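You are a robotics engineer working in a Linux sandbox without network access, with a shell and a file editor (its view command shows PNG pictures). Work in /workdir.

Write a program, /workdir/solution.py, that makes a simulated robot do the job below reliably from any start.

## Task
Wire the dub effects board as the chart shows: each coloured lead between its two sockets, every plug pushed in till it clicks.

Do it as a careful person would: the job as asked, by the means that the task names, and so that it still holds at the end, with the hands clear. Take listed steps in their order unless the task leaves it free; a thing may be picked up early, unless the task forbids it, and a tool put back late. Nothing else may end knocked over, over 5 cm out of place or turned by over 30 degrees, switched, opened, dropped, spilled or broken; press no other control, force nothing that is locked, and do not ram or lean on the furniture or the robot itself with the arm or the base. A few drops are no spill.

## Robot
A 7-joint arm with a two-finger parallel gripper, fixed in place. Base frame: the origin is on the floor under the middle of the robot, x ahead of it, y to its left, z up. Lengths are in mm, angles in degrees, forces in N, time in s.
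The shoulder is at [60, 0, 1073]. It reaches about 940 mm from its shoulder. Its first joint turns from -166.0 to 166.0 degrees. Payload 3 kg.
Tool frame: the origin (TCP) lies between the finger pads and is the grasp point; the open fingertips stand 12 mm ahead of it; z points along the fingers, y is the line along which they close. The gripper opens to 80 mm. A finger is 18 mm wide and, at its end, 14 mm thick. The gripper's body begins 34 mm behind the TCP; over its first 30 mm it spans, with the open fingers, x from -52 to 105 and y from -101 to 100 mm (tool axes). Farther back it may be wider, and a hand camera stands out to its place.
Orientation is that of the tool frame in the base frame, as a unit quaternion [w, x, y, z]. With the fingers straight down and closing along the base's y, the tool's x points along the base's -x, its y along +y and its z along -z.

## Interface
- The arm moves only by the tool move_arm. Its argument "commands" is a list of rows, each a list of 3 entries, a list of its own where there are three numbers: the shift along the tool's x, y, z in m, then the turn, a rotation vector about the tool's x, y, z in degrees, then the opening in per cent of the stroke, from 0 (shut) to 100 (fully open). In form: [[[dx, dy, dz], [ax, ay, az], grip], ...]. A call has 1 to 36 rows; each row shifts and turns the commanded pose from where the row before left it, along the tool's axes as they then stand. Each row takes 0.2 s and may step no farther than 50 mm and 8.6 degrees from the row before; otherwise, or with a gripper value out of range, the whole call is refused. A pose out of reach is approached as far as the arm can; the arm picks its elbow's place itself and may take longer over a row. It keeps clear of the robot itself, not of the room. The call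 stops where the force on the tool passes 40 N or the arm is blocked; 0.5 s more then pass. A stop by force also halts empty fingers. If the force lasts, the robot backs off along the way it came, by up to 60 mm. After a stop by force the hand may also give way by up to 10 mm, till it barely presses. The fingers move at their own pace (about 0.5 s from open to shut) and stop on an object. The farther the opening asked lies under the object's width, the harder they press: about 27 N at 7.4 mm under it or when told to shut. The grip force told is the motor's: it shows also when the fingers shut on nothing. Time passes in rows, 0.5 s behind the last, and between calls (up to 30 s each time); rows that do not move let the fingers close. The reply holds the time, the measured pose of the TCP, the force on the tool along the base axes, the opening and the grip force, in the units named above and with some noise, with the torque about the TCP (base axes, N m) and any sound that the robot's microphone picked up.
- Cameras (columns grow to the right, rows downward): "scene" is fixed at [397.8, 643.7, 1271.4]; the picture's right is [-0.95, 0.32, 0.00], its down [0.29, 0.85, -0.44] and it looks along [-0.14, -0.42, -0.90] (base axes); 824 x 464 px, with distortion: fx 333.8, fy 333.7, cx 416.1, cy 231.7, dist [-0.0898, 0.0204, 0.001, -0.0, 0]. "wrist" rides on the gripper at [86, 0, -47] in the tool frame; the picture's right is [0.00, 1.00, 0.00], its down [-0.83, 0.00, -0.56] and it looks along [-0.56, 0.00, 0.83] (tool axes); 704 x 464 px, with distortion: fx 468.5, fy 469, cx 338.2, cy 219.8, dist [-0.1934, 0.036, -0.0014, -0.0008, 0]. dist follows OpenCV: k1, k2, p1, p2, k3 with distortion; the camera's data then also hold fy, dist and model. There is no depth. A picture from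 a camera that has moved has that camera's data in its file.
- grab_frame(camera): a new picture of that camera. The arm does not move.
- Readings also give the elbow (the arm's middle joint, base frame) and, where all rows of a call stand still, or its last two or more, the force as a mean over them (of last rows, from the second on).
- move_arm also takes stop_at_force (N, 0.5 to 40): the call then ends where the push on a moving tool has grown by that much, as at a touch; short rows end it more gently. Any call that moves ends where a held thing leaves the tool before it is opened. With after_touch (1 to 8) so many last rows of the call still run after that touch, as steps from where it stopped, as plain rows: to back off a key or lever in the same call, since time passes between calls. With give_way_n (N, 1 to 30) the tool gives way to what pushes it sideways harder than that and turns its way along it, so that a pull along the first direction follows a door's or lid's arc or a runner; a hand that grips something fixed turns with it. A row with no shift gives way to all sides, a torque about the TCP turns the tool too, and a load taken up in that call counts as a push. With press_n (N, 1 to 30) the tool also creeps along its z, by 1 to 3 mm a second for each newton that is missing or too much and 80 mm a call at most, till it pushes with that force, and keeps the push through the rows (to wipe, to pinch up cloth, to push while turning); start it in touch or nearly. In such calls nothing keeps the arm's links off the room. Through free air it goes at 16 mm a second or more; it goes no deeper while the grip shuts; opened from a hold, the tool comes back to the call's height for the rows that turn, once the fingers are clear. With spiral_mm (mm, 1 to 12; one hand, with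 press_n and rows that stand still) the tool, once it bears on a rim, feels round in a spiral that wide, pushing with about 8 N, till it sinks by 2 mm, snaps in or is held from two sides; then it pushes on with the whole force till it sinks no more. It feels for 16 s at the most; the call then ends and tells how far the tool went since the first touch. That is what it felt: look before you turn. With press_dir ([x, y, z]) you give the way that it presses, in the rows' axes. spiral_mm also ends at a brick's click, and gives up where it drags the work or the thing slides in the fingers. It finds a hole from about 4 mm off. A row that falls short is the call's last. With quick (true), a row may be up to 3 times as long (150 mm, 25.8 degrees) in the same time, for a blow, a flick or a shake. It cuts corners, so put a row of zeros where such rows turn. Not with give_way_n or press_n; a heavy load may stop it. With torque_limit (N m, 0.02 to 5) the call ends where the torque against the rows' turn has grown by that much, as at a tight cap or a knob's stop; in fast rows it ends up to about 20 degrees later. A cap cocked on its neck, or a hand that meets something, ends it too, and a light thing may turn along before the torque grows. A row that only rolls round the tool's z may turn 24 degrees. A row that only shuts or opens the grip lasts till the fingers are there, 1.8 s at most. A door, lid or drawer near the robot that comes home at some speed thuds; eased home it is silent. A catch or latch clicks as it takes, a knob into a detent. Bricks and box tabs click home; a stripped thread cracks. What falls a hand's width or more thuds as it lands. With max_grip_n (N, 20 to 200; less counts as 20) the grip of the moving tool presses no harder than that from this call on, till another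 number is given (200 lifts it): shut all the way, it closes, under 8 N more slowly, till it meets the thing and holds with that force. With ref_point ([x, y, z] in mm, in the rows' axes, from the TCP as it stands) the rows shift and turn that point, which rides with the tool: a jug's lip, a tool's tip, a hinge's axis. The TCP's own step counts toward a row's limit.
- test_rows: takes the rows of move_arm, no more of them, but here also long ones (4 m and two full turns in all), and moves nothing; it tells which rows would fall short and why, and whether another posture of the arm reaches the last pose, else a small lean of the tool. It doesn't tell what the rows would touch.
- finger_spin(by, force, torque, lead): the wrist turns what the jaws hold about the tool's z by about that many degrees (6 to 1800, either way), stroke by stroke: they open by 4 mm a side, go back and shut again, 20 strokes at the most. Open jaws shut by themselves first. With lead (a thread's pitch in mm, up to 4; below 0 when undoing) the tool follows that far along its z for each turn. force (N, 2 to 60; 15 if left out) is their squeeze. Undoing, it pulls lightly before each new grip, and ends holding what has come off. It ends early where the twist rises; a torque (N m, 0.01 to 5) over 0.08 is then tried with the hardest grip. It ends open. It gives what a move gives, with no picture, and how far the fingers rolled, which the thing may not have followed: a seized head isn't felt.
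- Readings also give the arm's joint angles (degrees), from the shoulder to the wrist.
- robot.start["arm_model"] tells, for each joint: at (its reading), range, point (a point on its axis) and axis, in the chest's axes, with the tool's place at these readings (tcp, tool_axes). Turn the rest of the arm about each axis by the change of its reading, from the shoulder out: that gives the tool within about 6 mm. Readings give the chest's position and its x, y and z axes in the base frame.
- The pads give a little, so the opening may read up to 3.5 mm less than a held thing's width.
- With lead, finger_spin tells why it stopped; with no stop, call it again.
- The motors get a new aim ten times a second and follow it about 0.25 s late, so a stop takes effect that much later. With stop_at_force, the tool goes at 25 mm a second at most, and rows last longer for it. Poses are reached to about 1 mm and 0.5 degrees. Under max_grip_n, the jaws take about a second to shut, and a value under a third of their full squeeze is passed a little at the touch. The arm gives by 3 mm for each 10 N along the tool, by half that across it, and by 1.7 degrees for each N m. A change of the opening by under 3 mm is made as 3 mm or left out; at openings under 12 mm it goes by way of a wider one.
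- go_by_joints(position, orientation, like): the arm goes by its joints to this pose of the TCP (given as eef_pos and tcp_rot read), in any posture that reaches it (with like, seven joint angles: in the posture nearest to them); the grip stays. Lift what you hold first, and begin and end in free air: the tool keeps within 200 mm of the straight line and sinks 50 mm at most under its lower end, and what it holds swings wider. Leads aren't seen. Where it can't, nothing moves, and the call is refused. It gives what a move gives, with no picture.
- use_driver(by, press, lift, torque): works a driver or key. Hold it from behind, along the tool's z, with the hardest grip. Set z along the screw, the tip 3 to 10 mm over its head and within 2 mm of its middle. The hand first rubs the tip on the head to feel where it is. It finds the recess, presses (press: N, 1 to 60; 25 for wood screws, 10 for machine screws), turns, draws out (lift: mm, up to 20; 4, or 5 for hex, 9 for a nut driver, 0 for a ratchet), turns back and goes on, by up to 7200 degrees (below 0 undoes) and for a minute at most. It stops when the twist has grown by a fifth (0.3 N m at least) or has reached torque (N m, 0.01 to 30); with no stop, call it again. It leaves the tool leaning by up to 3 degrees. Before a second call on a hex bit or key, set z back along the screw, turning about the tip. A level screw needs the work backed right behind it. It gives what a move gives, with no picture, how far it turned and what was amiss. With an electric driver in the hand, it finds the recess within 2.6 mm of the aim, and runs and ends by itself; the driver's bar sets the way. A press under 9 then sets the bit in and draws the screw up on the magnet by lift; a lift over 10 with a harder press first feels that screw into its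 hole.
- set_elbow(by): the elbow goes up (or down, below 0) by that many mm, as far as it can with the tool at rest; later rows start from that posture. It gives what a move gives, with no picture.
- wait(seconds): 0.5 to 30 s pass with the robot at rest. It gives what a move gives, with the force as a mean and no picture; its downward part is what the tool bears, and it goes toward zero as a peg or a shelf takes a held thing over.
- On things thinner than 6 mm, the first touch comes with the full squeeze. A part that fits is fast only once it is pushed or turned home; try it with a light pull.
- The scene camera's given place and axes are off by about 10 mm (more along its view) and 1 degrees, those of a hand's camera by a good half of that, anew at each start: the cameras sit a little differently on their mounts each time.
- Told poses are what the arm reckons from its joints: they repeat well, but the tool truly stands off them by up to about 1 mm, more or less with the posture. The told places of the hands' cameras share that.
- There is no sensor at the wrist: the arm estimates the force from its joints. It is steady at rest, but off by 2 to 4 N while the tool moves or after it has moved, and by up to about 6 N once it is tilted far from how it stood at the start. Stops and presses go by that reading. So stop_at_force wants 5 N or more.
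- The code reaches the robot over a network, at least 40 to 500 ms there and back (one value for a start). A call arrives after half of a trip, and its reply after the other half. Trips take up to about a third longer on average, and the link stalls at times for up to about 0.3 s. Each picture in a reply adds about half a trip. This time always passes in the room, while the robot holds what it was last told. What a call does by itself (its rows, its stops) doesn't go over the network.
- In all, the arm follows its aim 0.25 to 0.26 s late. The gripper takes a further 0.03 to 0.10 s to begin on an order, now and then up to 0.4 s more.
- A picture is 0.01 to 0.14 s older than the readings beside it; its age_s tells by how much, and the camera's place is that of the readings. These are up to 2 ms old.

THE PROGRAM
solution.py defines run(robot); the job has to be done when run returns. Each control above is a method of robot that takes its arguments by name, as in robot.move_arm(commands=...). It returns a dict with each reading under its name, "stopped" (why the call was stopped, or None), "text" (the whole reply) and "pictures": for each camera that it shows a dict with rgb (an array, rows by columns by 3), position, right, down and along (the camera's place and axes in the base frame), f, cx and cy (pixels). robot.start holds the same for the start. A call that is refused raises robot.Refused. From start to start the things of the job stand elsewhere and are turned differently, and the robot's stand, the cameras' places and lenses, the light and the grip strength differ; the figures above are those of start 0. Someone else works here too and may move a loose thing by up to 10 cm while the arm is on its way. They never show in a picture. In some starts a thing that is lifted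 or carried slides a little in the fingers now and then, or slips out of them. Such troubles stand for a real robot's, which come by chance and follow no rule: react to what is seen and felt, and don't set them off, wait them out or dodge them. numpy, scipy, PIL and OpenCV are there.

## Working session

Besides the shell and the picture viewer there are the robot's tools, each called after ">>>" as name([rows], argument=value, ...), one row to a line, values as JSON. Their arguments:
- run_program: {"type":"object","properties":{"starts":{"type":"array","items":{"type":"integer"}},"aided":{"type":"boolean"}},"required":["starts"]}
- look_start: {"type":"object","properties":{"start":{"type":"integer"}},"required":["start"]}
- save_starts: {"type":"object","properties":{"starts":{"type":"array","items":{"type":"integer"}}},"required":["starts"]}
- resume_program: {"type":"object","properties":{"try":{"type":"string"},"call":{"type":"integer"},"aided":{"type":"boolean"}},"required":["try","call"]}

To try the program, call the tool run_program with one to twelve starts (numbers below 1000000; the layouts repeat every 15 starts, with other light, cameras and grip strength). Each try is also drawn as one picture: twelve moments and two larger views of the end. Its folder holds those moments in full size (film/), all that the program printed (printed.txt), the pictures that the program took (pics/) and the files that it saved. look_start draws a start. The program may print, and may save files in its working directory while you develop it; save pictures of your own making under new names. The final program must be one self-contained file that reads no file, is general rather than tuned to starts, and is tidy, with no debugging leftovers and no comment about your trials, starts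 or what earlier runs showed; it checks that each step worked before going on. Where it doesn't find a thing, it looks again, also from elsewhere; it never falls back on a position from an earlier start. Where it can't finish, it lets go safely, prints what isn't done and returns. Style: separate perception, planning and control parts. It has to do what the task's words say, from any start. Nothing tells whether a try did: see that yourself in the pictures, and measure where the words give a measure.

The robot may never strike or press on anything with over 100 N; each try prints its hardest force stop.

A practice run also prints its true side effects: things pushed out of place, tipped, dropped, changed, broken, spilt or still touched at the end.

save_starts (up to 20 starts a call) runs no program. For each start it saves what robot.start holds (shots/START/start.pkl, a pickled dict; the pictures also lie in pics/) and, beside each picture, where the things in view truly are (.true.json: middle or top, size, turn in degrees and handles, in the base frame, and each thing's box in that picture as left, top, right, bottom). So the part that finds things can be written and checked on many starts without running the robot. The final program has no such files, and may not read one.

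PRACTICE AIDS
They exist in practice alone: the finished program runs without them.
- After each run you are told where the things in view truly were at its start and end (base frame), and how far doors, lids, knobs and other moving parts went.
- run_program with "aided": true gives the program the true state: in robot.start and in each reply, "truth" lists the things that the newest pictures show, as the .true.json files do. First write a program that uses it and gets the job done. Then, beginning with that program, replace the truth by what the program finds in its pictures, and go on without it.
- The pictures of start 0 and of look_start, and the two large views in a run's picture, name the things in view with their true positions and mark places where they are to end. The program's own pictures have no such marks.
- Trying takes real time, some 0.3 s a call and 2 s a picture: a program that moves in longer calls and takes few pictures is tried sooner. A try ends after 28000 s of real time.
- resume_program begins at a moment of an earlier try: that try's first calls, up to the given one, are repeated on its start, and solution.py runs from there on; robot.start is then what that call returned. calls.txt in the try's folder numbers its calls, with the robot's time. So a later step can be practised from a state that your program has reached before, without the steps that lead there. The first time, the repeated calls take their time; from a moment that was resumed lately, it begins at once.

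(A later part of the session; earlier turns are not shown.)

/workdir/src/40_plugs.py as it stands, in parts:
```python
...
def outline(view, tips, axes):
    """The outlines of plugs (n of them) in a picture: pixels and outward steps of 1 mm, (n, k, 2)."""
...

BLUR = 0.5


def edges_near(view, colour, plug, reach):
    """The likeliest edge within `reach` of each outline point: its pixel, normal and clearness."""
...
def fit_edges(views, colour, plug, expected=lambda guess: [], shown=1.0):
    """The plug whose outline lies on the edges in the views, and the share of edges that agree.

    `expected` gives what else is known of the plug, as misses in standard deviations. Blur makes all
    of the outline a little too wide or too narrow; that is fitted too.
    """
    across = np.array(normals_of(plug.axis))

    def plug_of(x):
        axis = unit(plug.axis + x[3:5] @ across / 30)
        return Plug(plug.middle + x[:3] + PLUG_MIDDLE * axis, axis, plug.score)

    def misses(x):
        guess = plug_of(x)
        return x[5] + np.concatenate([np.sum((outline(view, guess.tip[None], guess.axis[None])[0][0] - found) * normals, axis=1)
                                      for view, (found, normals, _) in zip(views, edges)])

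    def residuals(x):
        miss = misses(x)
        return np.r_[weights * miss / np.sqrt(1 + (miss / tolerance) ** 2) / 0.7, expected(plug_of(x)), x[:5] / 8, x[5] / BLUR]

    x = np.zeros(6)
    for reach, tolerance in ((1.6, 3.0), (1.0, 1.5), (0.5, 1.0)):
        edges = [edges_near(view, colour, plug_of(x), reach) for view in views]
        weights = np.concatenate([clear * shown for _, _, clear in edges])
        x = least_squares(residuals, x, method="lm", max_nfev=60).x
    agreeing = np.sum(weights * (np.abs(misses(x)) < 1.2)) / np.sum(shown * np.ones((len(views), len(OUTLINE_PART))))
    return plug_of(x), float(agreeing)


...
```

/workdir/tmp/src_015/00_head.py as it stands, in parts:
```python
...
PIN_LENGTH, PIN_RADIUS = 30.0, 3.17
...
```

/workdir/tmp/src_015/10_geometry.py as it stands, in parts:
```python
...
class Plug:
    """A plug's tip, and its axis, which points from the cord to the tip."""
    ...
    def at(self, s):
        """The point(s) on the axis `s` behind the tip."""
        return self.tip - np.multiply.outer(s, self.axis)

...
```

```bash
cd /workdir && cat src/80_hand.py src/90_job.py; cat dev/trace.py dev/build.sh
```

```text
# ------------------------------------------------------------------- control: handling a plug

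FEEL_FORCE, PUSH_FORCE = 9.0, 21.0
# Where a socket may be from where the pin is aimed: towards the camera, and to the side.
LIKELY_MISSES = ((0, 0), (-1.4, 2.3), (-1.4, -2.3), (2.7, 0), (-2.7, 0), (1.4, 2.3), (1.4, -2.3), (-5.2, 0), (5.2, 0))


class Hand:
    """The steps of handling a plug. Each checks its outcome and raises Setback if it isn't right."""

    def __init__(self, arm, board):
        self.arm, self.board = arm, board

    def z(self, height):
        return self.board.at[2] + height

    def go(self, goal):
        """Travel with an empty hand."""
        if not self.arm.travel(goal, self.z(FREE_TRAVEL)):
            raise Setback("the arm didn't get there")

    def view(self, target, turned, lean, distance):
        """A picture of the target, from the robot's side of it but for `turned` degrees."""
        self.go(view_pose(target, self.board.yaw - 90 + turned, lean, distance))
        return self.arm.look()

    def check_carried(self, arrived=True):
        if not 12.0 < self.arm.gap < 15.3:
            raise Setback("the fingers don't hold just a plug's barrel")
        if not arrived:
            raise Setback("the plug's way was blocked")

    def carry(self, goal, height):
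        self.check_carried(self.arm.travel(goal, self.z(height), step=25))

    def measure_grip(self, colour, expected, spread):
        """The held plug in the tool frame, from pictures at two or, in doubt, three heights."""
        views = [self.arm.look().seen_from(self.arm.pose)]
        for _ in range(2):
            self.check_carried(self.arm.rise(25, step=15))
            views.append(self.arm.look().seen_from(self.arm.pose))
            held = held_plug(views, colour, expected, np.array(spread))
            if held.score > 1.08:
                break
        if held.score < 0.6:
            raise Setback("the held plug isn't seen clearly")
        return held

    def hover(self, grasp, height):
        """Go above the grasp with the fingers open for it."""
        self.arm.opening = grasp.opening
        above = grasp.pose.shifted(UP * height)
        if np.linalg.norm((above.at - self.arm.aim.at)[:2]) > 25:
            self.go(above)
        elif not self.arm.travel(above, self.arm.aim.at[2]):
            raise Setback("the arm didn't get there")

    def pick(self, grasp):
        """Ease the fingers down and round the plug, shut them and lift it off; returns where they shut."""
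        arm = self.arm
        arm.move(grasp.entry.shifted(25 * UP), step=15)
        arm.move(*[grasp.entry.shifted(UP * height) for height in (20, 16, 13, 10, 7, 4.5, 2.8, 1.6, 0.7, 0)], stop_at_force=7)
        short = arm.pose.at[2] - grasp.entry.at[2]
        if short > 3.2:
            raise Setback("something is in the fingers' way")
        clear = UP * (short + 0.4) * (short > 0.8)      # the fingertips mustn't drag on the table
        if clear.any() or np.linalg.norm(grasp.entry.at - grasp.pose.at) > 1:
            arm.move(grasp.entry.shifted(clear), grasp.pose.shifted(clear), step=3, stop_at_force=10)
        if np.linalg.norm((arm.pose.at - grasp.pose.at)[:2]) > 4:
            raise Setback("something is in the fingers' way")
        if not arm.open_to(0.0):
            arm.rise(1.0)
            arm.rest()
        self.check_carried()
        shut_at = arm.pose
        self.check_carried(arm.rise(40, step=15))
        return shut_at

    def swing_upright(self, held, side, height):
        """Turn the plug between the pads by easing its tip against the outer pedal's wall."""
        arm, path = self.arm, pivot_path(self.board, held, side)
        outward = -level(self.board.inward(side))
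        self.carry(path[0].shifted(12 * outward + 30 * UP), height)
        self.check_carried(arm.move(path[0].shifted(12 * outward), step=15))
        self.check_carried(arm.move(*path, step=3, swing=3))
        self.check_carried(arm.move(arm.aim.shifted(10 * outward), arm.aim.shifted(10 * outward + 15 * UP), step=8))

    def lay_out(self, socket, side, aside):
        """Let the lead hang, then bring the plug over its socket so that the other one lands on the table."""
        arm, board = self.arm, self.board
        hanging, *descent = lay_out_path(board, socket, side, aside)
        here = np.sign(board.local(arm.aim.at)[0])
        if here == side:
            start = arm.aim.raised_to(self.z(FREE_TRAVEL))
            path = [start, *turning_path(start, hanging, arm.joints[6])]
        else:
            start = Pose(board.point(here * 220, WALL_V, LEAD_CLEARS_BOARD), tool_axes(arm.aim.yaw))
            across = Pose(board.point(side * 220, WALL_V, LEAD_CLEARS_BOARD), hanging.axes)
            path = [start, *turning_path(start, across, arm.joints[6]), hanging]
        self.check_carried(arm.glide(*path, step=22))
        self.check_carried(arm.rest(3))
        self.check_carried(arm.glide(*descent, step=15))

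    def feed_pin(self, socket, held, yaw):
        """Lower the pin into the socket. If it meets the rim, lift it and try round about."""
        arm = self.arm

        def at(height, ahead=0.0, aside=0.0):
            return over_socket(self.board, socket, held, yaw, height).shifted(ahead * level(yaw) + aside * level(yaw + 90))

        self.check_carried(arm.travel(at(45), arm.aim.at[2], step=20))
        self.check_carried(arm.move(at(7), step=8, stop_at_force=10))
        arm.settle()
        for miss in LIKELY_MISSES:
            if arm.move(at(4, *miss), at(-8, *miss), step=2.5, stop_at_force=7):
                return
            for _ in range(3):      # on the rim's slope, the pin slips in as the hand gives way
                arm.bear(FEEL_FORCE)
                self.check_carried()
                if arm.pose.at[2] < at(-4.5).at[2]:
                    return
            arm.move(at(5, *miss), step=5)
        raise Setback("the pin didn't find the socket")

    def push_home(self, socket, rocks=(3.0, 4.5, 6.0)):
        """Push the plug down its socket, rocking it by these angles where it binds; True if it clicks."""
        arm, mouth = self.arm, self.board.socket(socket)
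        rocks, clicks = list(rocks), arm.heard.count("snap")
        for _ in range(24):
            before = arm.pose.at[2]
            arm.bear(PUSH_FORCE)
            if arm.heard.count("snap") > clicks or arm.pose.at[2] < mouth[2] + FINGER_END + 5:
                break
            if arm.force[2] > PUSH_FORCE - 5 and arm.pose.at[2] > before - 0.7:
                if not rocks:
                    break
                angle = rocks.pop(0)
                arm.move(*[arm.aim.turned(arm.aim.axes[:, 1], way * angle, mouth) for way in (1, -1, 0)], swing=1.5)
                if arm.heard.count("snap") > clicks:
                    break
        arm.bear(3.0, most=9.0)
        return arm.heard.count("snap") > clicks

    def grip_standing(self, socket, height, yaw):
        """From just above it, grip a plug that stands in a socket."""
        arm = self.arm
        arm.open_to(RELEASE_OPENING)
        grip = over_socket(self.board, socket, UPRIGHT, yaw, height - PIN_LENGTH)
        arm.move(grip, step=5, stop_at_force=15)
        if arm.pose.at[2] > grip.at[2] + 7:
            raise Setback("something is in the fingers' way")
        arm.open_to(0.0)
        self.check_carried()

    def pull_out(self, socket):
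        """Draw the gripped plug straight out of its socket."""
        arm = self.arm
        for _ in range(16):
            if arm.pose.at[2] > self.board.socket(socket)[2] + 52:
                break
            arm.bear(-PUSH_FORCE)
        self.check_carried(arm.rise(50, step=8))

    def withdraw(self):
        """Rise clear of the leads; where one hangs on the hand, turn the hand out from under it."""
        arm = self.arm
        for twist in (0, 30, -60, 0):
            if twist:
                arm.move(arm.aim.turned(UP, twist, arm.aim.at).shifted(-10 * UP), step=5, stop_at_force=10)
            if arm.move(arm.aim.raised_to(self.z(FREE_TRAVEL)), step=25, stop_at_force=7):
                arm.centre_elbow()
                return

    def release(self):
        """Let go of a standing plug; returns a close picture of it."""
        self.arm.open_to(RELEASE_OPENING)
        self.arm.rise(70, step=4, stop_at_force=6)
        view = self.arm.look()
        self.withdraw()
        return view

    def put_down(self, place, height):
        """Carry whatever the fingers hold to a place on the table, `height` up or more, and leave it there."""
        arm = self.arm
        arm.move(arm.aim.raised_to(self.z(height)), step=20, stop_at_force=15)
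        above = place.shifted(UP * min(arm.aim.at[2] - place.at[2], 75))
        trail = 0.5 * max(arm.aim.at[2] - self.z(FREE_TRAVEL), 0.0)       # so that a hanging lead isn't heaped
        outside = above.shifted(trail * np.sign(self.board.local(place.at)[0]) * self.board.axes[:, 0])
        arm.move(*arm.path_to(outside, arm.aim.at[2])[:-1], above, step=20)
        arm.move(place.shifted(4 * UP), step=3.5, stop_at_force=6)
        arm.open_to(45.0)
        arm.rise(60, step=15)

# ------------------------------------------------------------------------------------ the job

# Views, as (u, v, turned, lean, distance), that fix the board and the hand camera's mount.
SURVEY_VIEWS = ((0, 40, 0, -28, 230), (-60, 40, 55, 0, 260), (0, 40, 0, 14, 260), (60, 40, -55, 0, 260))
# Places (u, v) round which lost leads are looked for.
SEARCH_PLACES = ((-330, 0), (330, 0), (0, 20), (-520, 0), (520, 0), (-400, 160), (400, 160), (0, -130))
# How far (swing, reach, offset) a held plug tends to be from what is expected of it.
SPREAD_PICKED, SPREAD_SWUNG, SPREAD_CARRIED, SPREAD_UPSET = (5, 2, 1.5), (2.5, 3, 1.8), (2.5, 1.5, 1.2), (8, 4, 2.5)
TRIES_PER_LEAD, ROUNDS = 8, 3


def side_of(socket):
    return 1 if SOCKETS[socket][0] > 0 else -1


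class Job:
    """Keeps track of which plugs are home, and chooses the next step from that and from what it sees."""

    def __init__(self, robot):
        self.arm = Arm(robot)
        self.board = self.hand = None
        self.wiring = {}
        self.home = set()           # sockets whose plug has clicked
        self.loose = {}             # socket: how far above home a plug stands that hasn't
        self.last_seen = {}         # colour: where a free plug of it was
        self.views, self.others = [], []    # the last look round, and the other plugs that it showed
        self.failed_grasps, self.failed_pushes = [], {socket: [] for socket in SOCKETS}

    # ---- finding things

    def find_board(self):
        """Fix the board's pose and the hand camera's mount, starting from the scene camera's picture."""
        arm = self.arm
        arm.opening = 80.0
        for attempt in range(4):
            board, fit = spot_board(arm.look("scene"), USUAL_TOP_HEIGHT)
            if fit < 0.3:
                arm.move(arm.aim.turned(UP, 25, SHOULDER_AT).raised_to(USUAL_TOP_HEIGHT + LEAD_LANDS))
                continue
            views = [Hand(arm, board).view(board.point(0, 20), 15 * attempt, -15, 350)]
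            board, _ = spot_board(views[0], USUAL_TOP_HEIGHT, board)
            for u, v, turned, lean, distance in SURVEY_VIEWS:
                pose = view_pose(board.point(u, v), board.yaw - 90 + turned, lean, distance + 20 * attempt)
                arm.move(pose, pose)
                views.append(arm.look())
            board, mount, good_views = calibrate(views, board)
            if good_views >= 3:
                self.board, self.hand = board, Hand(arm, board)
                arm.mount, arm.table_colour = mount, table_colour(views, board)
                return
        raise Setback("the board wasn't found")

    def find_wiring(self):
        """Read the chart until two pictures agree."""
        readings = []
        for u, distance in product((0, 50, -50, 130, -130), (400, 440)):
            wiring = read_chart(self.hand.view(self.board.point(u, 330, 80), 0, 32, distance))
            if wiring and wiring in readings:
                self.wiring = wiring
                return
            readings.append(wiring)
        raise Setback("the chart couldn't be read")

    def standing(self, but=None):
        return [standing_plug(self.board, socket, self.loose.get(socket, 0.0))
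                for socket in self.home | set(self.loose) if socket != but]

    def free_plugs(self, views, colour, flat=False):
        """The plugs of a colour that the views show outside the sockets."""
        taken = np.array([plug.middle for plug in self.standing()]).reshape(-1, 3)

        def possible(points):
            apart = np.linalg.norm(points[..., None, :2] - taken[:, :2], axis=-1).min(axis=-1, initial=np.inf)
            return (above_ground(self.board, points, 4.0 * flat) > BARREL_RADIUS - 3) & (apart > 11)

        count = 2 - sum(socket in self.home or socket in self.loose for socket in self.wiring[colour])
        plugs = find_plugs(views, colour, self.board.table_z, possible, flat) if count else []
        return [plug for plug in plugs if possible(plug.middle)][:count]

    def find_leads(self):
        """Note where each lead lies."""
        views = [self.hand.view(self.board.point(side * 350, 0, TABLE_TOP), -10 * side, -12, 390) for side in (-1, 1)]
        for colour in COLOURS:
            plugs = [plug for view in views for plug in self.free_plugs([view], colour, flat=True)]
            if plugs:
                self.last_seen[colour] = max(plugs, key=lambda plug: plug.score).middle

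    def look_round(self, colour, place, turned):
        """Two pictures of a place; returns the colour's plugs there and notes all the others."""
        place = np.array([place[0], place[1], self.board.table_z])
        self.arm.opening = 80.0
        self.arm.centre_elbow()
        self.views = [self.hand.view(place, turned + half, -8, 340) for half in (-35, 35)]
        found = {each: self.free_plugs(self.views, each) for each in COLOURS}
        self.others = self.standing() + [plug for each in COLOURS if each != colour for plug in found[each]]
        return [fit_edges(self.views, colour, plug)[0] for plug in found[colour]]

    def choose_plug(self, colour, anchor):
        """A free plug of the colour that can be grasped, with its grasp; None if there is none."""
        places = [self.last_seen[colour]] if colour in self.last_seen else []
        if anchor:
            u, v = SOCKETS[anchor]
            places += [self.board.point(u + along, v + across) for along, across in
                       ((170 * side_of(anchor), 0), (0, 0), (-170 * side_of(anchor), 0), (0, -150))]
        else:
            places += [self.board.point(u, v) for u, v in SEARCH_PLACES]
        for place in places:
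            plugs = self.look_round(colour, place, (0, -20, 20)[len(self.failed_grasps) % 3])
            options = []
            for plug in plugs:
                others = self.others + [other for other in plugs if other is not plug]
< truncated lines 306-351 >
...             return held
            self.hand.swing_upright(held, side, height)
            held, height = self.hand.measure_grip(colour, when_swung(held), SPREAD_SWUNG), 0
        raise Setback("the plug doesn't stay upright")

    def push_yaw(self, socket, held, side):
        yaw = plan_push(self.board, socket, held, self.standing(but=socket), side, self.failed_pushes[socket])
        if yaw is None:
            raise Setback("the hand has no room at the socket")
        return yaw

    def insert(self, colour, socket, held, side):
        """Bring the upright plug over the socket, look at it once more, push it home and let go."""
        hand, spread = self.hand, SPREAD_CARRIED
        for _ in range(3):
            hand.carry(over_socket(self.board, socket, held, self.push_yaw(socket, held, side), 75), OVER_LOOPS)
            held = self.stand_upright(colour, hand.measure_grip(colour, held, spread), side, OVER_LOOPS)
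            yaw, spread = self.push_yaw(socket, held, side), SPREAD_UPSET
            try:
                hand.carry(over_socket(self.board, socket, held, yaw, 80), OVER_LOOPS)
                hand.feed_pin(socket, held, yaw)
            except Setback:
                hand.check_carried(self.arm.rise(60, step=8))
            else:
                if hand.push_home(socket):
                    return self.let_go_in(colour, socket)
                height = max(self.arm.pose.world(held.tip)[2] - standing_plug(self.board, socket).tip[2], 0.0)
                if height < PIN_LENGTH - 12:        # deep enough to stand while the fingers take a better hold
                    self.loose[socket], held = height, UPRIGHT
                    hand.grip_standing(socket, height + 3, yaw)
                    if hand.push_home(socket):
                        return self.let_go_in(colour, socket)
                self.pull_out(socket)
            self.failed_pushes[socket].append(yaw)
        raise Setback("the plug didn't go in")

    def let_go_in(self, colour, socket):
        self.home.add(socket)
        self.loose.pop(socket, None)
        self.judge([self.hand.release()], colour, socket)

    def judge(self, views, colour, socket):
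        """Bring the record of a socket in line with the pictures; returns the height of its plug."""
        height = height_in_socket(views, self.board, socket, colour)
        if height is not None and socket not in self.home:
            self.loose[socket] = height
        elif height is None and looks_empty(views, self.board, socket):
            self.home.discard(socket)
            self.loose.pop(socket, None)
        return height

    def grip_in(self, socket, height):
        """Go to the plug that stands in a socket, and grip it."""
        yaw = self.push_yaw(socket, UPRIGHT, side_of(socket))
        self.arm.opening = RELEASE_OPENING
        self.hand.go(over_socket(self.board, socket, UPRIGHT, yaw, height + 50))
        try:
            self.hand.grip_standing(socket, height, yaw)
        except Setback:
            self.failed_pushes[socket].append(yaw)
            raise

    def pull_out(self, socket):
        self.hand.pull_out(socket)
        self.home.discard(socket)
        self.loose.pop(socket, None)

    def press_in(self, colour, socket):
        """Push home a plug that stands in its socket without having clicked; failing that, put it in afresh."""
        self.grip_in(socket, self.loose[socket])
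        if self.hand.push_home(socket):
            return self.let_go_in(colour, socket)
        self.pull_out(socket)
        self.insert(colour, socket, UPRIGHT, side_of(socket))

    def anchor_lead(self, colour, held, lies, attempt):
        """Lay the lead out and put its first plug in."""
        socket, side = plan_anchor(self.wiring[colour], lies)
        aside = (0, -40, 30)[attempt % 3]
        self.hand.lay_out(socket, side, aside)
        self.last_seen[colour] = lay_out_path(self.board, socket, side, aside)[0].at
        self.insert(colour, socket, held, side)

    def anchor_of(self, colour):
        return next((socket for socket in self.wiring[colour] if socket in self.home), None)

    def side_for(self, point, anchor):
        """The side of the board at which to handle a plug that is now at this point."""
        u = self.board.local(point)[0]
        return side_of(anchor) if anchor and abs(u) < WALL_U else np.sign(u)

    def next_step(self, colour, attempt):
        """Put one more plug of the lead in."""
        sockets, anchor = self.wiring[colour], self.anchor_of(colour)
        for socket in sockets:
            if socket in self.loose:
                return self.press_in(colour, socket)
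        choice = self.choose_plug(colour, anchor)
        if choice is None and anchor is None:
            raise Setback("no plug of the lead can be grasped")
        if choice is None:      # the free plug is out of the fingers' reach: lay the lead out afresh
            self.grip_in(anchor, 0.0)
            self.pull_out(anchor)
            self.hand.check_carried(self.arm.move(self.arm.aim.raised_to(self.hand.z(LEAD_HANGS)), stop_at_force=12))
            return self.anchor_lead(colour, UPRIGHT, side_of(anchor), attempt)
        side = self.side_for(choice[0].middle, anchor)
        on_board = abs(self.board.local(choice[0].middle)[0]) < WALL_U
        held = self.pick_up(colour, *choice)
        if on_board and not anchor:
            raise Setback("the lead lies on the board")
        held = self.stand_upright(colour, held, side, OVER_LOOPS if on_board else LOW_CARRY)
        if anchor:
            self.insert(colour, next(socket for socket in sockets if socket != anchor), held, side)
        else:
            self.anchor_lead(colour, held, side, attempt)

    def recover(self, colour):
        """After a setback: put down what the fingers hold, rise, and see what the sockets hold."""
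        arm, anchor = self.arm, self.anchor_of(colour)
        on_board = abs(self.board.local(arm.pose.at)[0]) < WALL_U
        if arm.opening == 0 and arm.gap > 11:
            side = self.side_for(arm.pose.at, anchor)
            place = plan_resting_place(self.board, arm.pose, side, anchor, self.others, self.views)
            self.hand.put_down(place, 0 if not on_board else OVER_LOOPS if anchor else LEAD_HANGS)
            self.last_seen[colour] = place.at
        elif arm.opening == 0:
            self.last_seen[colour] = arm.pose.at
            arm.open_to(RELEASE_OPENING)
        self.hand.withdraw()
        if on_board or "pop" in arm.heard:
            self.inspect()

    # ---- the whole

    def inspect(self):
        """Look at all the sockets from three sides; returns those whose clicked plug seems to stand proud."""
        self.arm.opening, self.arm.heard = 80.0, ""
        views = [self.hand.view(self.board.point(u, 40), turned, 10, 350) for u, turned in ((-60, 50), (0, 0), (60, -50))]
        heights = {(colour, socket): self.judge(views, colour, socket) for colour in COLOURS for socket in self.wiring[colour]}
        return [pair for pair, height in heights.items() if pair[1] in self.home and height is not None and height > 3.7]

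    def make_sure(self, colour, socket):
        """Look closer at a plug that seems to have lifted since it clicked, and push it back if it has."""
        views = [self.hand.view(self.board.socket(socket), turned, 10, 270) for turned in (-60, -20, 20, 60)]
        height = height_in_socket(views, self.board, socket, colour)
        if height is not None and height > 3.2:
            self.grip_in(socket, height)
            self.hand.push_home(socket, rocks=())
            self.let_go_in(colour, socket)

    def unfinished(self):
        return [colour for colour in COLOURS if not self.wiring or not self.home.issuperset(self.wiring[colour])]

    def attempt(self, colour, step, *details):
        """Take a step with a lead; after a setback, get ready for the next."""
        try:
            step(colour, *details)
        except (Setback, self.arm.robot.Refused) as setback:
            print(f"{colour} lead: {setback}; going on from there")
            with suppress(Setback):
                self.recover(colour)

    def wire(self, colour):
        self.failed_grasps = []
        for attempt in range(TRIES_PER_LEAD):
            if colour in self.unfinished():
                self.attempt(colour, self.next_step, attempt)

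    def do(self):
        self.find_board()
        self.find_wiring()
        self.find_leads()
        order = plan_order(self.wiring, {colour: self.board.local(place)[0] for colour, place in self.last_seen.items()})
        for _ in range(ROUNDS):
            for colour in order:
                self.wire(colour)
            for colour, socket in self.inspect():
                self.attempt(colour, self.make_sure, socket)
            if not self.unfinished():
                return

    def stand_clear(self):
        arm = self.arm
        if arm.opening == 0:
            arm.open_to(RELEASE_OPENING)
        arm.move(arm.aim.raised_to(USUAL_TOP_HEIGHT + LEAD_LANDS), step=20)


def run(robot):
    job = Job(robot)
    try:
        job.do()
    except (Setback, robot.Refused) as trouble:
        print(f"Stopped: {trouble}")
    job.stand_clear()
    left = job.unfinished()
    print(f"Not done: the {', '.join(left)} lead" if left else "All five leads are wired.")


# ======== development tracing
import pickle, traceback, time as _time
np.set_printoptions(precision=1, suppress=True, linewidth=200)
class Rec:
    def __init__(s,robot): s.r=robot; s.start=robot.start; s.Refused=robot.Refused; s.log=[]; s.state={k:v for k,v in robot.start.items() if k!='pictures'}; s.n=0; s.truth=robot.start.get('truth')
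    def __getattr__(s,name):
        def call(**kw):
            if s.state['time']>_CAP: raise _Cap()
            r=getattr(s.r,name)(**kw); s.n+=1
            if 'eef_pos' in r: s.state={k:v for k,v in r.items() if k not in('pictures','truth','text')}
            if name=='grab_frame':
                s.truth=r.get('truth'); p=dict(r['pictures'][kw['camera']]); p['rgb']=cv2.imencode('.png',p['rgb'])[1]
                s.log.append(dict(tag='/'.join(_stack),colour=_G.get('colour'),call=s.n,cam=kw['camera'],pic=p,truth=r.get('truth'),state=s.state))
            elif r.get('stopped') or r.get('heard'): _note('   !',name,(r.get('stopped') or '')[:70],r.get('heard') or '',_where())
            if name!='grab_frame': print(f"[{s.n}] {'/'.join(_stack[-2:])} {name} {len(kw.get('commands',[]))} {_where(1)} {r.get('heard') or ''} {(r.get('stopped') or '')[:40]}",file=_G['c'],flush=True)
            return r
        return call
class _Cap(BaseException): pass
_CAP=1500
_stack=[]; _G={}
def _note(*a): print(f"[{_G['r'].n}]",*a,file=_G['f'],flush=True)
def _i(x): return '('+','.join(str(int(round(float(k)))) for k in x)+')'
def _where(fine=0):
    j=_G['job']; st=_G['r'].state; b=j.board
    if fine and b: return f"t{st['time']:.0f} aim{b.local(j.arm.aim.at)} at{b.local(st['eef_pos'])} F{np.array(st['contact_force'])@b.axes} gap{st['finger_gap']} q{_i(st['joint angles'])}"
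    return f"t{st['time']:.0f} at{_i(b.local(st['eef_pos']) if b else st['eef_pos'])} F{_i(st['contact_force'])} gap{st['finger_gap']} q{_i(st['joint angles'])}"
def _pl(p):
    b=_G['job'].board
    return 'None' if p is None else f"{_i(b.local(p.at(39)))}h{wrap(heading(p.axis)-b.yaw):.0f}d{np.degrees(np.arcsin(-p.axis[2])):.0f}s{p.score:.2f}"
def _tr(c):
    b=_G['job'].board
    return 'T:'+' '.join(f"{_i(b.local(t['centre']))}t{t['tilt']:.0f}" for t in _G['r'].truth or [] if t['name']==f'{c} plug')
def _th():
    P=_G['job'].arm.pose; ts=[t for t in _G['r'].truth or [] if t['name']==f"{_G['colour']} plug"]
    if not ts: return ''
    t=min(ts,key=lambda t:np.linalg.norm(np.array(t['centre'])-P.at)); x=level(P.yaw); a=x*sind(t['tilt'])-UP*cosd(t['tilt'])
    return 'T:'+_h(Plug(np.array(t['centre'])+39*a,a).seen_from(P))
def _h(h): g=h.at(h.reach); return f"sw{h.swing:.0f} reach{h.reach:.1f} grip({g[0]:.1f},{g[2]:.1f}) tip{h.tip}"
def _wrap(owner,name,show=None):
    f=owner[name] if isinstance(owner,dict) else getattr(owner,name)
    def g(*a,**k):
        _stack.append(name)
        if name=='wire': _G['colour']=a[1]
        try: r=f(*a,**k)
        except Setback as e:
            if not getattr(e,'told',0): e.told=1; _note('SETBACK','/'.join(_stack[1:]),e,_where())
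            raise
        finally: _stack.pop()
        if show:
            try: s=show(r,*a,**k)
            except Exception as e: s='trace error '+repr(e)
            if s is not None: _note(name,s)
        return r
    if isinstance(owner,dict): owner[name]=g
    else: setattr(owner,name,g)
_w=lambda r,*a,**k:_where()
_wrap(Job,'find_board',lambda r,j:f"{[float(x) for x in j.board.at]} {j.board.yaw} {[float(x) for x in j.arm.mount]}")
_wrap(Job,'find_wiring'); _wrap(Job,'find_leads',lambda r,j:' '.join(c+_i(j.board.local(j.last_seen[c])) if c in j.last_seen else c+'?' for c in COLOURS))
_wrap(Job,'wire',lambda r,j,c:f'{c} ======== '+_where())
_wrap(Job,'look_round',lambda r,j,c,p,t:f"{c} {_i(j.board.local(p))} {[_pl(x) for x in r]} {_tr(c)}")
_wrap(Job,'inspect',lambda r,j:f"{len(j.home)} {j.loose} {r} "+' '.join(f"{_i(j.board.local(t['centre']))}" for t in _G['r'].truth or [] if t['name'].endswith('plug')))
_wrap(Job,'recover',_w); _wrap(Job,'insert'); _wrap(Job,'pick_up'); _wrap(Job,'stand_upright'); _wrap(Job,'grip_in',_w); _wrap(Job,'pull_out',_w); _wrap(Job,'make_sure',_w)
_wrap(globals(),'plug_again',lambda r,v,c,p:f"{_pl(r)} {_tr(c)}")
_wrap(globals(),'held_plug',lambda r,v,c,e,s:f"{_h(r)} sc{r.score:.2f} n{len(v)} {_th()}")
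_wrap(globals(),'height_in_socket',lambda r,v,b,s,c:f"{s} {r}" if (r is None and s in _G['job'].home) or (r is not None and abs(r)>2) or len(v)==1 else None)
_wrap(Hand,'pick',lambda r,h,g:f"open{g.opening:.0f} slide{(g.entry.at-g.pose.at)@g.pose.axes[:,0]:.0f} cost{g.cost:.1f} yaw{wrap(g.pose.yaw-h.board.yaw):.0f} dz{r.at[2]-g.pose.at[2]:.1f} "+_where())
_wrap(Hand,'feed_pin',lambda r,h,s,held,yaw:f"{s} yaw{wrap(yaw-h.board.yaw):.0f} "+_where())
_wrap(Hand,'push_home',lambda r,h,s,**k:f"{s} {r} "+_where())
for _n in('swing_upright','lay_out','put_down','grip_standing'): _wrap(Hand,_n,_w)
for _n in('measure_grip','hover','release','withdraw'): _wrap(Hand,_n)
_run=run; _init=Job.__init__
def _init2(s,robot): _G['job']=s; _init(s,robot)
Job.__init__=_init2
def run(robot):
    _G['r']=Rec(robot); _G['f']=open('notes.txt','w'); _G['c']=open('moves.txt','w')
    try: _run(_G['r'])
    except _Cap: print('CAPPED')
    except Exception: _note(traceback.format_exc()); print(traceback.format_exc()[-400:])
    finally: _note('END',_where(),f'cpu{_time.process_time():.0f}'); pickle.dump(_G['r'].log,open('log.pkl','wb'))
#!/bin/bash
cd /workdir; if [ "$1" = final ]; then cat src/*.py > solution.py; else cat src/*.py dev/trace.py > solution.py; fi; python3 -c "import solution" && wc -l solution.py
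```

```bash
cd /workdir && sed -n 85,150p src/90_job.py; cat tmp/t33.py; cat dev/heldset.py dev/load.py; cat tmp/t35.py tmp/t41.py
```

```text
            plugs = [plug for view in views for plug in self.free_plugs([view], colour, flat=True)]
            if plugs:
                self.last_seen[colour] = max(plugs, key=lambda plug: plug.score).middle

    def look_round(self, colour, place, turned):
        """Two pictures of a place; returns the colour's plugs there and notes all the others."""
        place = np.array([place[0], place[1], self.board.table_z])
        self.arm.opening = 80.0
        self.arm.centre_elbow()
        self.views = [self.hand.view(place, turned + half, -8, 340) for half in (-35, 35)]
        found = {each: self.free_plugs(self.views, each) for each in COLOURS}
        self.others = self.standing() + [plug for each in COLOURS if each != colour for plug in found[each]]
        return [fit_edges(self.views, colour, plug)[0] for plug in found[colour]]

    def choose_plug(self, colour, anchor):
        """A free plug of the colour that can be grasped, with its grasp; None if there is none."""
        places = [self.last_seen[colour]] if colour in self.last_seen else []
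        if anchor:
            u, v = SOCKETS[anchor]
            places += [self.board.point(u + along, v + across) for along, across in
                       ((170 * side_of(anchor), 0), (0, 0), (-170 * side_of(anchor), 0), (0, -150))]
        else:
            places += [self.board.point(u, v) for u, v in SEARCH_PLACES]
        for place in places:
            plugs = self.look_round(colour, place, (0, -20, 20)[len(self.failed_grasps) % 3])
            options = []
            for plug in plugs:
                others = self.others + [other for other in plugs if other is not plug]
                grasp = plan_grasp(self.board, plug, others, self.views, self.failed_grasps)
                if grasp:
                    options.append((grasp.cost + 10 * (1 - plug.score), len(options), plug, grasp, others))
            if options:
                _, _, plug, grasp, self.others = min(options)
                return plug, grasp
            if anchor and any(plug.score > 0.75 for plug in plugs):
                break
        return None

    # ---- handling one plug

    def pick_up(self, colour, plug, grasp):
        """Check from close by that the plug is still there, then take it; returns it in the tool frame."""
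        hand, arm = self.hand, self.arm

        def seen_again(height):
            hand.hover(grasp, height)
            view = arm.look()
            found = plug_again(view, colour, plug)
            if found is None or np.linalg.norm(found.middle - plug.middle) > 9:
                raise Setback("the plug isn't where it was seen")
            return view, found

        self.last_seen[colour] = plug.middle
        try:
            close_view, _ = seen_again(110)
            plug = fit_edges(self.views + [close_view], colour, plug)[0]
            grasp = plan_grasp(self.board, plug, self.others, [close_view], self.failed_grasps) or grasp
            _, plug = seen_again(35)
            grasp = plan_grasp(self.board, plug, self.others, [close_view], self.failed_grasps) or grasp
            arm.aim = arm.pose
            arm.opening = grasp.opening
            taken = plug.seen_from(hand.pick(grasp))
        except Setback:
            self.failed_grasps.append(grasp)
            raise
        return hand.measure_grip(colour, taken, SPREAD_PICKED)
exec(open('/workdir/dev/heldset.py').read())
from multiprocessing import Pool
import itertools
exec(sys.argv[2] if len(sys.argv)>2 else '')
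def work(rs):
    out=[]; prev=None; rng=np.random.default_rng(0)
    for g,V,c,Ts in itertools.islice(groups(*rs),75):
        kind=g[0]['tag'].split('/')[-2]
        T=Ts[0] if kind=='pick_up' else min(Ts,key=lambda T:abs(T.swing-5)+abs(T.offset+5))
        if kind=='pick_up': ex,sp=held_as(T.swing+rng.normal(0,3),T.reach+rng.normal(0,1),T.offset+rng.normal(0,1)),(5,1.5,1.5)
        elif kind=='stand_upright': ex,sp=when_swung(prev),(2.5,3,1.8)
        elif prev is not None and prev.swing<20 and pc==c and g[0]['call']-pcall<14: ex,sp=prev,(2.5,1.5,1.2)
        else: ex,sp=prev,(8,4,2.5)
        h=held_plug(V[:2],c,ex,np.array(sp)); e=h.tip-T.tip; prev=h; pc=c; pcall=g[0]['call']
        out.append([np.r_[rs[1],kind!='pick_up',e,h.swing-T.swing,h.score],np.hstack([crop(v,h,T) for v in V[:2]]),f"{rs[1]}:{g[0]['call']} {h.swing:.0f}/{T.swing:.0f} e{e[0]:.1f} {h.score:.2f}"])
    E=np.array([r[0] for r in out])
    for r in out:
        d=r[0]-np.median(E[E[:,1]==r[0][1]],0); r.append(abs(d[2])>2.2 or abs(d[3])>1.8 or abs(d[4])>3 or abs(d[5])>4)
    return out
runs=eval(sys.argv[1])
with Pool(2) as p: R=sum(p.map(work,runs),[])
E=np.array([np.r_[r[0],r[3]] for r in R])
for s in np.unique(E[:,0]):
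    for k in (0,1):
        x=E[(E[:,0]==s)&(E[:,1]==k),2:]; print(s,k,len(x),'bad',x[:,-1].sum(),np.median(x[:,:-1],0),x.std(0)[:-1],x[:,-2].min())
B=[r for r in R if r[3]]
print([r[2] for r in B])
if B: mont([r[1] for r in B[:15]],5,'tmp/a.png',0.95,[r[2] for r in B])
exec(open('/workdir/dev/load.py').read())
def held_truths(l):
    P=toolpose(l); ts=[t for t in l['truth'] or [] if t['name']==l['colour']+' plug']
    if not ts: return []
    t=min(ts,key=lambda t:np.linalg.norm(np.array(t['centre'])-P.world([0,0,10]))); c=np.array(t['centre'])
    if np.linalg.norm(c-P.at)>40: return []
    out=[]
    for sg in (1,-1):
        a=sg*level(P.yaw)*sind(t['tilt'])-UP*cosd(t['tilt']); out.append(Plug(c+39*a,a).seen_from(P))
    return out
def groups(run,s):
    L=logof(run,s); b,m,tc=camof(run,s,L); G=[]
    for l in L:
        if l['tag'].endswith('measure_grip'):
            if G and l['call']-G[-1][-1]['call']==2: G[-1].append(l)
            else: G.append([l])
    for g in G:
        if len(g)>=2 and held_truths(g[1]): yield g,[View(l['pic'],m,tc).seen_from(toolpose(l)) for l in g],g[0]['colour'],held_truths(g[1])
def crop(v,h,T=None,k=1.1):
    im=cv2.resize(bgr(v.rgb)[104:464,270:450],None,fx=k,fy=k,interpolation=cv2.INTER_CUBIC); im=np.uint8(255*(im/255)**0.7)
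    if T is not None: draw(im,v,T,(0,255,0),off=(270,104),k=k)
    draw(im,v,h,off=(270,104),k=k); return im
import glob,pickle,json,sys
sys.path.insert(0,'/workdir/dev')
from mont import mont
for _f in sorted(glob.glob('/workdir/src/*.py')):
    exec(compile(open(_f).read(),_f,'exec'),globals())
np.set_printoptions(precision=2, suppress=True, linewidth=160)
def bgr(x): return np.ascontiguousarray(x[...,::-1])
def loadlog(run):
    L=pickle.load(open(glob.glob(f'/workdir/runs/{run:03d}_*/log.pkl')[0],'rb'))
    for l in L: l['pic']['rgb']=cv2.imdecode(l['pic']['rgb'],1)
    return L
def toolpose(l):
    w,x,y,z=l['state']['tcp_rot']; return Pose(np.array(l['state']['eef_pos']),Rotation.from_quat([x,y,z,w]).as_matrix())
def logof(run,s):
    L=pickle.load(open(f'/workdir/runs/{run:03d}_start{s}/log.pkl','rb'))
    for l in L: l['pic']['rgb']=cv2.imdecode(l['pic']['rgb'],1)
    return L
def flat_truth(truth,colour):
    """initial plugs: direction away from the lead's centre"""
    lead=[t for t in truth if t['name']==colour+' patch lead']
    out=[]
    for t in truth:
        if t['name']==colour+' plug' and lead:
            c=np.array(t['centre']); a=max((level(t['yaw']+k*90) for k in range(4)),key=lambda a:a@(c-np.array(lead[0]['centre'])))
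            out.append(Plug(c+39*a,a))
    return out
S8=(19,20,27,33,7,10,8,2,21,14)
def calof(run,s):
    import re
    t=[l for l in open(f'/workdir/runs/{run:03d}_start{s}/notes.txt') if 'board' in l][0]
    x=[float(k) for k in re.findall(r'-?\d+\.\d+(?:e-?\d+)?',t.replace('float64',''))]
    return Board(x[:3],x[3]),np.array(x[4:10])
class Lazy(dict):
    def __getitem__(s,k):
        v=dict.__getitem__(s,k)
        return dict(v,rgb=cv2.imdecode(v['rgb'],1)) if k=='pic' else v
def logof(run,s): return [Lazy(l) for l in pickle.load(open(f'/workdir/runs/{run:03d}_start{s}/log.pkl','rb'))]
def true_held(l):
    P=toolpose(l); ts=[t for t in l['truth'] if t['name'].endswith('plug')]
    if not ts: return None,None
    t=min(ts,key=lambda t:np.linalg.norm(np.array(t['centre'])-P.world([0,0,10]))); c=np.array(t['centre'])
    if np.linalg.norm(c-P.at)>40: return None,None
    x=unit(np.cross(P.axes[:,1],-UP)); a=x*sind(t['tilt'])-UP*cosd(t['tilt'])
    return Plug(c+39*a,a).seen_from(P),t['name'].split()[0]
def theta(h): return heading([h.axis[2],h.axis[0]])
def draw(im,v,p,col=(0,0,255),off=(0,0),k=1):
    for q in outline(v,p.tip[None],p.axis[None])[0][0]: cv2.circle(im,tuple(np.int32(np.round((q-off+0.5)*k-0.5))),1,col,-1)
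_cal8=None
def camof(run,s,L=None):
    """board, mount, table colour"""
    global _cal8
    L=L or logof(run,s)
    if run==8:
        _cal8=_cal8 or pickle.load(open('/workdir/tmp/cal8.pkl','rb')); at,yaw,m=_cal8[s]; b=Board(at,yaw)
    else: b,m=calof(run,s)
    return b,m,table_colour([View(l['pic'],m) for l in L if l['tag'].endswith('board') and l['cam']=='wrist'][:5],b)
exec(open('/workdir/dev/load.py').read())
import time
ims=[];lab=[]
for run,s,c in eval(sys.argv[1]):
    L=logof(run,s); b,m,tc=camof(run,s,L); i=[k for k,l in enumerate(L) if l['call']==c][0]
    V=[View(l['pic'],m,tc) for l in L[i-1:i+2]]; col=L[i]['colour']
    ok=lambda p:(above_ground(b,p)>4.5)&(np.abs(b.local(p)[...,0])>170)
    F={k:[p for p in find_plugs(V[:2],k,b.table_z,ok) if ok(p.middle)][:2] for k in COLOURS}
    for p in F[col]:
        p2=fit_edges(V,col,p)[0]; others=[q for k in F for q in F[k] if q is not p]; failed=[]
        for k in range(2):
            t=time.time(); g=plan_grasp(b,p2,others,V[2:],failed)
            if not g: print('none'); break
            failed.append(g); im=bgr(V[2].rgb).copy()
            for P,colr in((g.entry,(0,0,255)),(g.pose,(255,0,0))):
                for q in V[2].pixels(P.world(finger_ends(g.opening))): cv2.circle(im,tuple(np.int32(q)),1,colr,-1)
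            ims.append(im[:,150:550]); lab.append(f"{s}:{c} cost{g.cost:.1f} open{g.opening:.0f} {time.time()-t:.1f}s")
mont(ims,4,'tmp/a.png',0.9,lab)
exec(open('/workdir/dev/load.py').read())
import time
def pairs(run,s):
    L=logof(run,s); b,m,tc=camof(run,s,L); idx=[k for k,l in enumerate(L) if l['tag'].endswith('look_round')]
    for i,j in zip(idx[::2],idx[1::2]):
        yield b,L[j],[View(L[k]['pic'],m,tc) for k in (i,j)],L[i]
def evaluate(run,s,cols=None):
    out=[]
    for b,l,V,l0 in pairs(run,s):
        T={(t['name'],tuple(np.round(t['centre']))):t for t in (l['truth'] or [])+(l0['truth'] or []) if t['name'].endswith('plug')}.values()
        stand=[t for t in T if t['tilt']<5 and abs(t['centre'][2]-781)<6]
        taken=np.array([t['centre'] for t in stand]).reshape(-1,3)
        def possible(points):
            apart = np.linalg.norm(points[..., None, :2] - taken[:, :2], axis=-1).min(axis=-1, initial=np.inf)
            return (above_ground(b, points) > BARREL_RADIUS - 3) & (apart > 11)
        for c in cols or COLOURS:
            if sum(t['name']==c+' plug' for t in stand)==2: continue
            tr=[np.array(t['centre']) for t in T if t['name']==c+' plug' and t not in stand]
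            t0=time.time(); F=[p for p in find_plugs(V,c,b.table_z,possible) if possible(p.middle)]; dt=time.time()-t0
            hit=set()
            for p in F:
                q,ag=fit_edges(V,c,p); d=[np.linalg.norm(p.at(39)-x) for x in tr]; k=int(np.argmin(d)) if d else -1; dd=d[k] if d else 99
                if dd<7: hit.add(k)
                out.append(('T' if dd<7 else 'F',run,s,l['call'],c,p.score,ag,dd,b.local(p.at(39)),np.degrees(np.arcsin(-p.axis[2])),dt))
            for k,x in enumerate(tr):
                if k not in hit and all(v.inside(v.pixels(x),45) and v.pixels(x)[1]<370 for v in V): out.append(('M',run,s,l['call'],c,0,0,0,b.local(x),0,dt))
    return out
if __name__=='__main__':
    from multiprocessing import Pool
    cv2.setNumThreads(1)
    with Pool(2) as P: R=sum(P.starmap(evaluate,eval(sys.argv[1])),[])
    pickle.dump(R,open('tmp/det.pkl','wb'))
    T=[r for r in R if r[0]=='T']; print(len(T),'true; score pct',np.percentile([r[5] for r in T],[0,1,2,5,10,50]),'agree',np.percentile([r[6] for r in T],[0,1,2,5,10,50]),'time',np.mean([r[10] for r in R]))
    for r in R:
        if r[0]!='T' or r[5]<0.75 or r[6]<0.4: print(*r[:5],f"sc{r[5]:.2f} ag{r[6]:.2f} d{r[7]:.0f}",np.round(r[8]),f"dip{r[9]:.0f}")
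```

```bash
cd /workdir && python3 - <<'E'
import re
p='src/40_plugs.py'; s=open(p).read()
s=s.replace('''BLUR = 0.5


''','''SIZE_DOUBT = 0.02       # by how much blur and glare tend to change a plug's size in a picture


''')
s=s.replace('''    `expected` gives what else is known of the plug, as misses in standard deviations. Blur makes all
    of the outline a little too wide or too narrow; that is fitted too.
''','''    `expected` gives what else is known of the plug, as misses in standard deviations. The plug may
    show a little too large or too small, as if it were nearer or farther; that is fitted too.
''')
s=s.replace('''    def misses(x):
        guess = plug_of(x)
        return x[5] + np.concatenate([np.sum((outline(view, guess.tip[None], guess.axis[None])[0][0] - found) * normals, axis=1)
                                      for view, (found, normals, _) in zip(views, edges)])
''','''    def shown_in(view, x):
        guess = plug_of(x)
        return Plug(guess.tip + x[5] * SIZE_DOUBT * (guess.at(PIN_LENGTH) - view.at), guess.axis)

    def misses(x):
        plugs = [shown_in(view, x) for view in views]
        return np.concatenate([np.sum((outline(view, guess.tip[None], guess.axis[None])[0][0] - found) * normals, axis=1)
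                               for view, guess, (found, normals, _) in zip(views, plugs, edges)])
''')
s=s.replace("x[:5] / 8, x[5] / BLUR]","x[:5] / 8, x[5]]")
s=s.replace("edges = [edges_near(view, colour, plug_of(x), reach) for view in views]","edges = [edges_near(view, colour, shown_in(view, x), reach) for view in views]")
open(p,'w').write(s)
E
(time python3 tmp/t33.py "[(15,s) for s in range(2,10)]" "SIZE_DOUBT=0.02") 2>&1 | tail -25
```

```text
2.0 0 11 bad 3.0 [-0.53 -0.4  -0.73 -0.16  1.19] [0.52 0.97 1.73 2.91 0.17] 0.7207991909687613
2.0 1 15 bad 0.0 [ 0.12 -0.03 -0.87  0.67  1.3 ] [0.77 0.51 0.56 0.57 0.11] 1.1097110830062202
3.0 0 10 bad 2.0 [-0.29  0.04  1.49 -0.95  1.22] [0.56 0.46 1.59 2.36 0.08] 1.0153680458559793
3.0 1 16 bad 2.0 [-0.08 -0.06  1.64  0.9   1.36] [1.45 0.3  1.13 0.46 0.06] 1.1935440853412826
4.0 0 11 bad 2.0 [-0.56 -0.14  0.5  -0.51  1.18] [0.7  0.48 2.24 2.71 0.11] 1.0163782648572122
4.0 1 15 bad 1.0 [-0.07  0.18  0.37  0.57  1.3 ] [1.09 0.48 1.03 0.64 0.13] 1.0792736159981526
5.0 0 10 bad 1.0 [-0.61  0.19  1.15 -1.87  1.22] [0.7  0.43 1.68 1.75 0.09] 1.032668848432494
5.0 1 15 bad 1.0 [0.01 0.34 0.04 0.59 1.39] [0.83 0.45 0.51 1.27 0.09] 1.187364133726791
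6.0 0 11 bad 2.0 [-0.87  0.05  0.57 -1.14  1.18] [0.39 0.59 2.06 3.29 0.11] 1.0263771770998154
6.0 1 17 bad 5.0 [ 0.86 -0.18 -0.06  0.86  1.39] [1.84 0.42 1.3  0.63 0.14] 0.9022221249235018
7.0 0 11 bad 3.0 [-0.54  0.05  0.98 -1.51  1.2 ] [0.52 0.4  1.86 2.44 0.09] 1.080773560666809
7.0 1 21 bad 5.0 [-0.74  0.09  0.8   0.32  1.35] [2.45 0.41 2.14 1.51 0.09] 1.0853265223899469
8.0 0 10 bad 0.0 [-0.39  0.36  0.54 -0.52  1.16] [0.37 0.51 0.87 1.21 0.13] 0.848140998927111
8.0 1 16 bad 3.0 [ 0.08 -0.18  0.34  0.83  1.32] [1.24 0.75 0.94 0.89 0.1 ] 1.1130687576666334
9.0 0 10 bad 2.0 [-0.63  0.52 -0.68  0.76  1.23] [2.98 0.47 7.42 6.9  0.22] 0.5262862652823799
9.0 1 14 bad 2.0 [ 0.65  0.58 -0.99  0.57  1.39] [2.52 0.37 1.58 1.59 0.16] 0.825340017686555
['2:83 84/77 e-0.1 0.72', '2:391 92/86 e0.0 1.16', '2:482 92/87 e-0.0 1.01', '3:123 94/90 e0.8 1.11', '3:130 5/5 e-2.3 1.37', '3:363 2/1 e-4.2 1.35', '3:397 94/89 e-0.3 1.02', '4:223 68/74 e-2.2 1.21', '4:363 95/90 e0.1 1.03', '4:420 -0/-1 e-2.1 1.08', '5:78 71/77 e-2.3 1.11', '5:380 2/5 e-2.5 1.23', '6:92 91/82 e-1.3 1.03', '6:161 94/90 e-0.4 1.10', '6:168 3/2 e-2.3 1.48', '6:175 7/6 e-1.4 1.13', '6:229 12/11 e-2.2 1.42', '6:328 4/5 e-1.6 1.26', '6:612 3/2 e-4.3 1.42', '7:81 83/81 e-0.2 1.20', '7:174 76/81 e-1.8 1.17', '7:218 93/90 e-1.2 1.13', '7:372 1/1 e-4.6 1.35', '7:391 0/4 e-8.2 1.33', '7:410 -0/1 e-5.8 1.35', '7:460 1/5 e-3.1 1.28', '7:693 5/4 e2.4 1.36', '8:151 5/6 e-2.9 1.39', '8:264 1/2 e-3.0 1.30', '8:351 3/3 e0.3 1.24', '9:144 114/118 e2.7 0.83', '9:222 -1/2 e-8.3 1.25', '9:255 80/83 e-1.3 1.22', '9:570 117/94 e-10.1 0.53']

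real	3m5.689s
user	5m42.675s
sys	0m21.906s
```

```bash
cd /workdir && (time python3 tmp/t33.py "[(15,s) for s in range(2,10)]" "SIZE_DOUBT=0.0001") 2>&1 | tail -25
```

```text
2.0 0 11 bad 4.0 [-1.12 -0.33 -0.66  0.05  1.18] [ 8.03  0.87  7.19 23.38  0.19] 0.6499062501745614
2.0 1 15 bad 0.0 [-0.01 -0.07 -0.72  0.59  1.32] [0.77 0.5  0.62 0.42 0.11] 1.114102076978771
3.0 0 10 bad 2.0 [-0.33  0.08  1.38 -0.73  1.2 ] [0.51 0.44 2.63 3.62 0.08] 1.0483855783826952
3.0 1 16 bad 2.0 [-0.35 -0.06  1.63  0.84  1.36] [1.46 0.29 1.02 1.16 0.07] 1.1942896211149774
4.0 0 11 bad 2.0 [-0.3  -0.17  0.59 -0.29  1.18] [0.98 0.49 2.09 2.81 0.11] 1.0237279695091552
4.0 1 15 bad 0.0 [-0.42  0.19  0.83  0.43  1.31] [0.82 0.47 0.92 0.72 0.13] 1.105679597454715
5.0 0 10 bad 1.0 [-0.44  0.17  0.67 -2.04  1.22] [0.89 0.43 1.96 1.82 0.09] 1.0428988072176246
5.0 1 15 bad 0.0 [-0.34  0.33  0.07  0.38  1.36] [0.67 0.44 0.5  1.09 0.1 ] 1.1603184749773279
6.0 0 11 bad 2.0 [-1.18  0.06  0.5  -0.78  1.18] [0.53 0.62 1.71 2.84 0.11] 1.034353673757871
6.0 1 17 bad 1.0 [-0.26 -0.06  0.69  0.6   1.36] [1.45 0.43 0.73 0.97 0.14] 0.8625633835382028
7.0 0 11 bad 2.0 [-1.39  0.02  0.8  -0.87  1.21] [0.48 0.38 1.91 3.28 0.09] 1.0626307213195385
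7.0 1 21 bad 4.0 [-0.99  0.12  1.24  0.48  1.36] [2.5  0.39 2.47 1.04 0.09] 1.0927398112439415
8.0 0 10 bad 0.0 [-0.63  0.32  0.61 -0.48  1.16] [0.59 0.51 0.7  1.36 0.13] 0.836493419074251
8.0 1 16 bad 1.0 [-0.61 -0.2   0.61  0.55  1.31] [0.83 0.77 0.7  0.94 0.1 ] 1.1067329745702064
9.0 0 10 bad 1.0 [-0.73  0.52 -0.58  0.77  1.22] [3.11 0.48 7.33 6.89 0.22] 0.5233763184395284
9.0 1 14 bad 2.0 [ 0.43  0.58 -0.56  0.42  1.38] [2.01 0.38 1.16 1.5  0.16] 0.8255326855036399
['2:83 -2/77 e-28.8 0.65', '2:253 94/89 e-0.3 1.24', '2:391 92/86 e0.4 1.15', '2:482 93/87 e-0.8 1.03', '3:39 0/4 e-4.6 1.25', '3:123 100/90 e1.0 1.05', '3:215 95/90 e-0.3 1.18', '3:363 2/1 e-3.5 1.35', '4:223 68/74 e-3.0 1.20', '4:363 96/90 e-1.4 1.03', '5:78 70/77 e-2.8 1.11', '6:92 89/82 e-1.9 1.04', '6:161 94/90 e-1.2 1.10', '6:175 3/6 e-4.9 1.16', '7:218 93/90 e-2.1 1.11', '7:314 98/90 e-2.0 1.10', '7:372 1/1 e-6.1 1.34', '7:391 1/4 e-9.3 1.38', '7:410 2/1 e-6.1 1.33', '7:693 5/4 e1.2 1.36', '8:351 1/3 e-0.3 1.24', '9:144 114/118 e2.6 0.83', '9:222 -1/2 e-6.5 1.18', '9:570 117/94 e-10.5 0.52']

real	3m47.912s
user	6m57.583s
sys	0m28.176s
```

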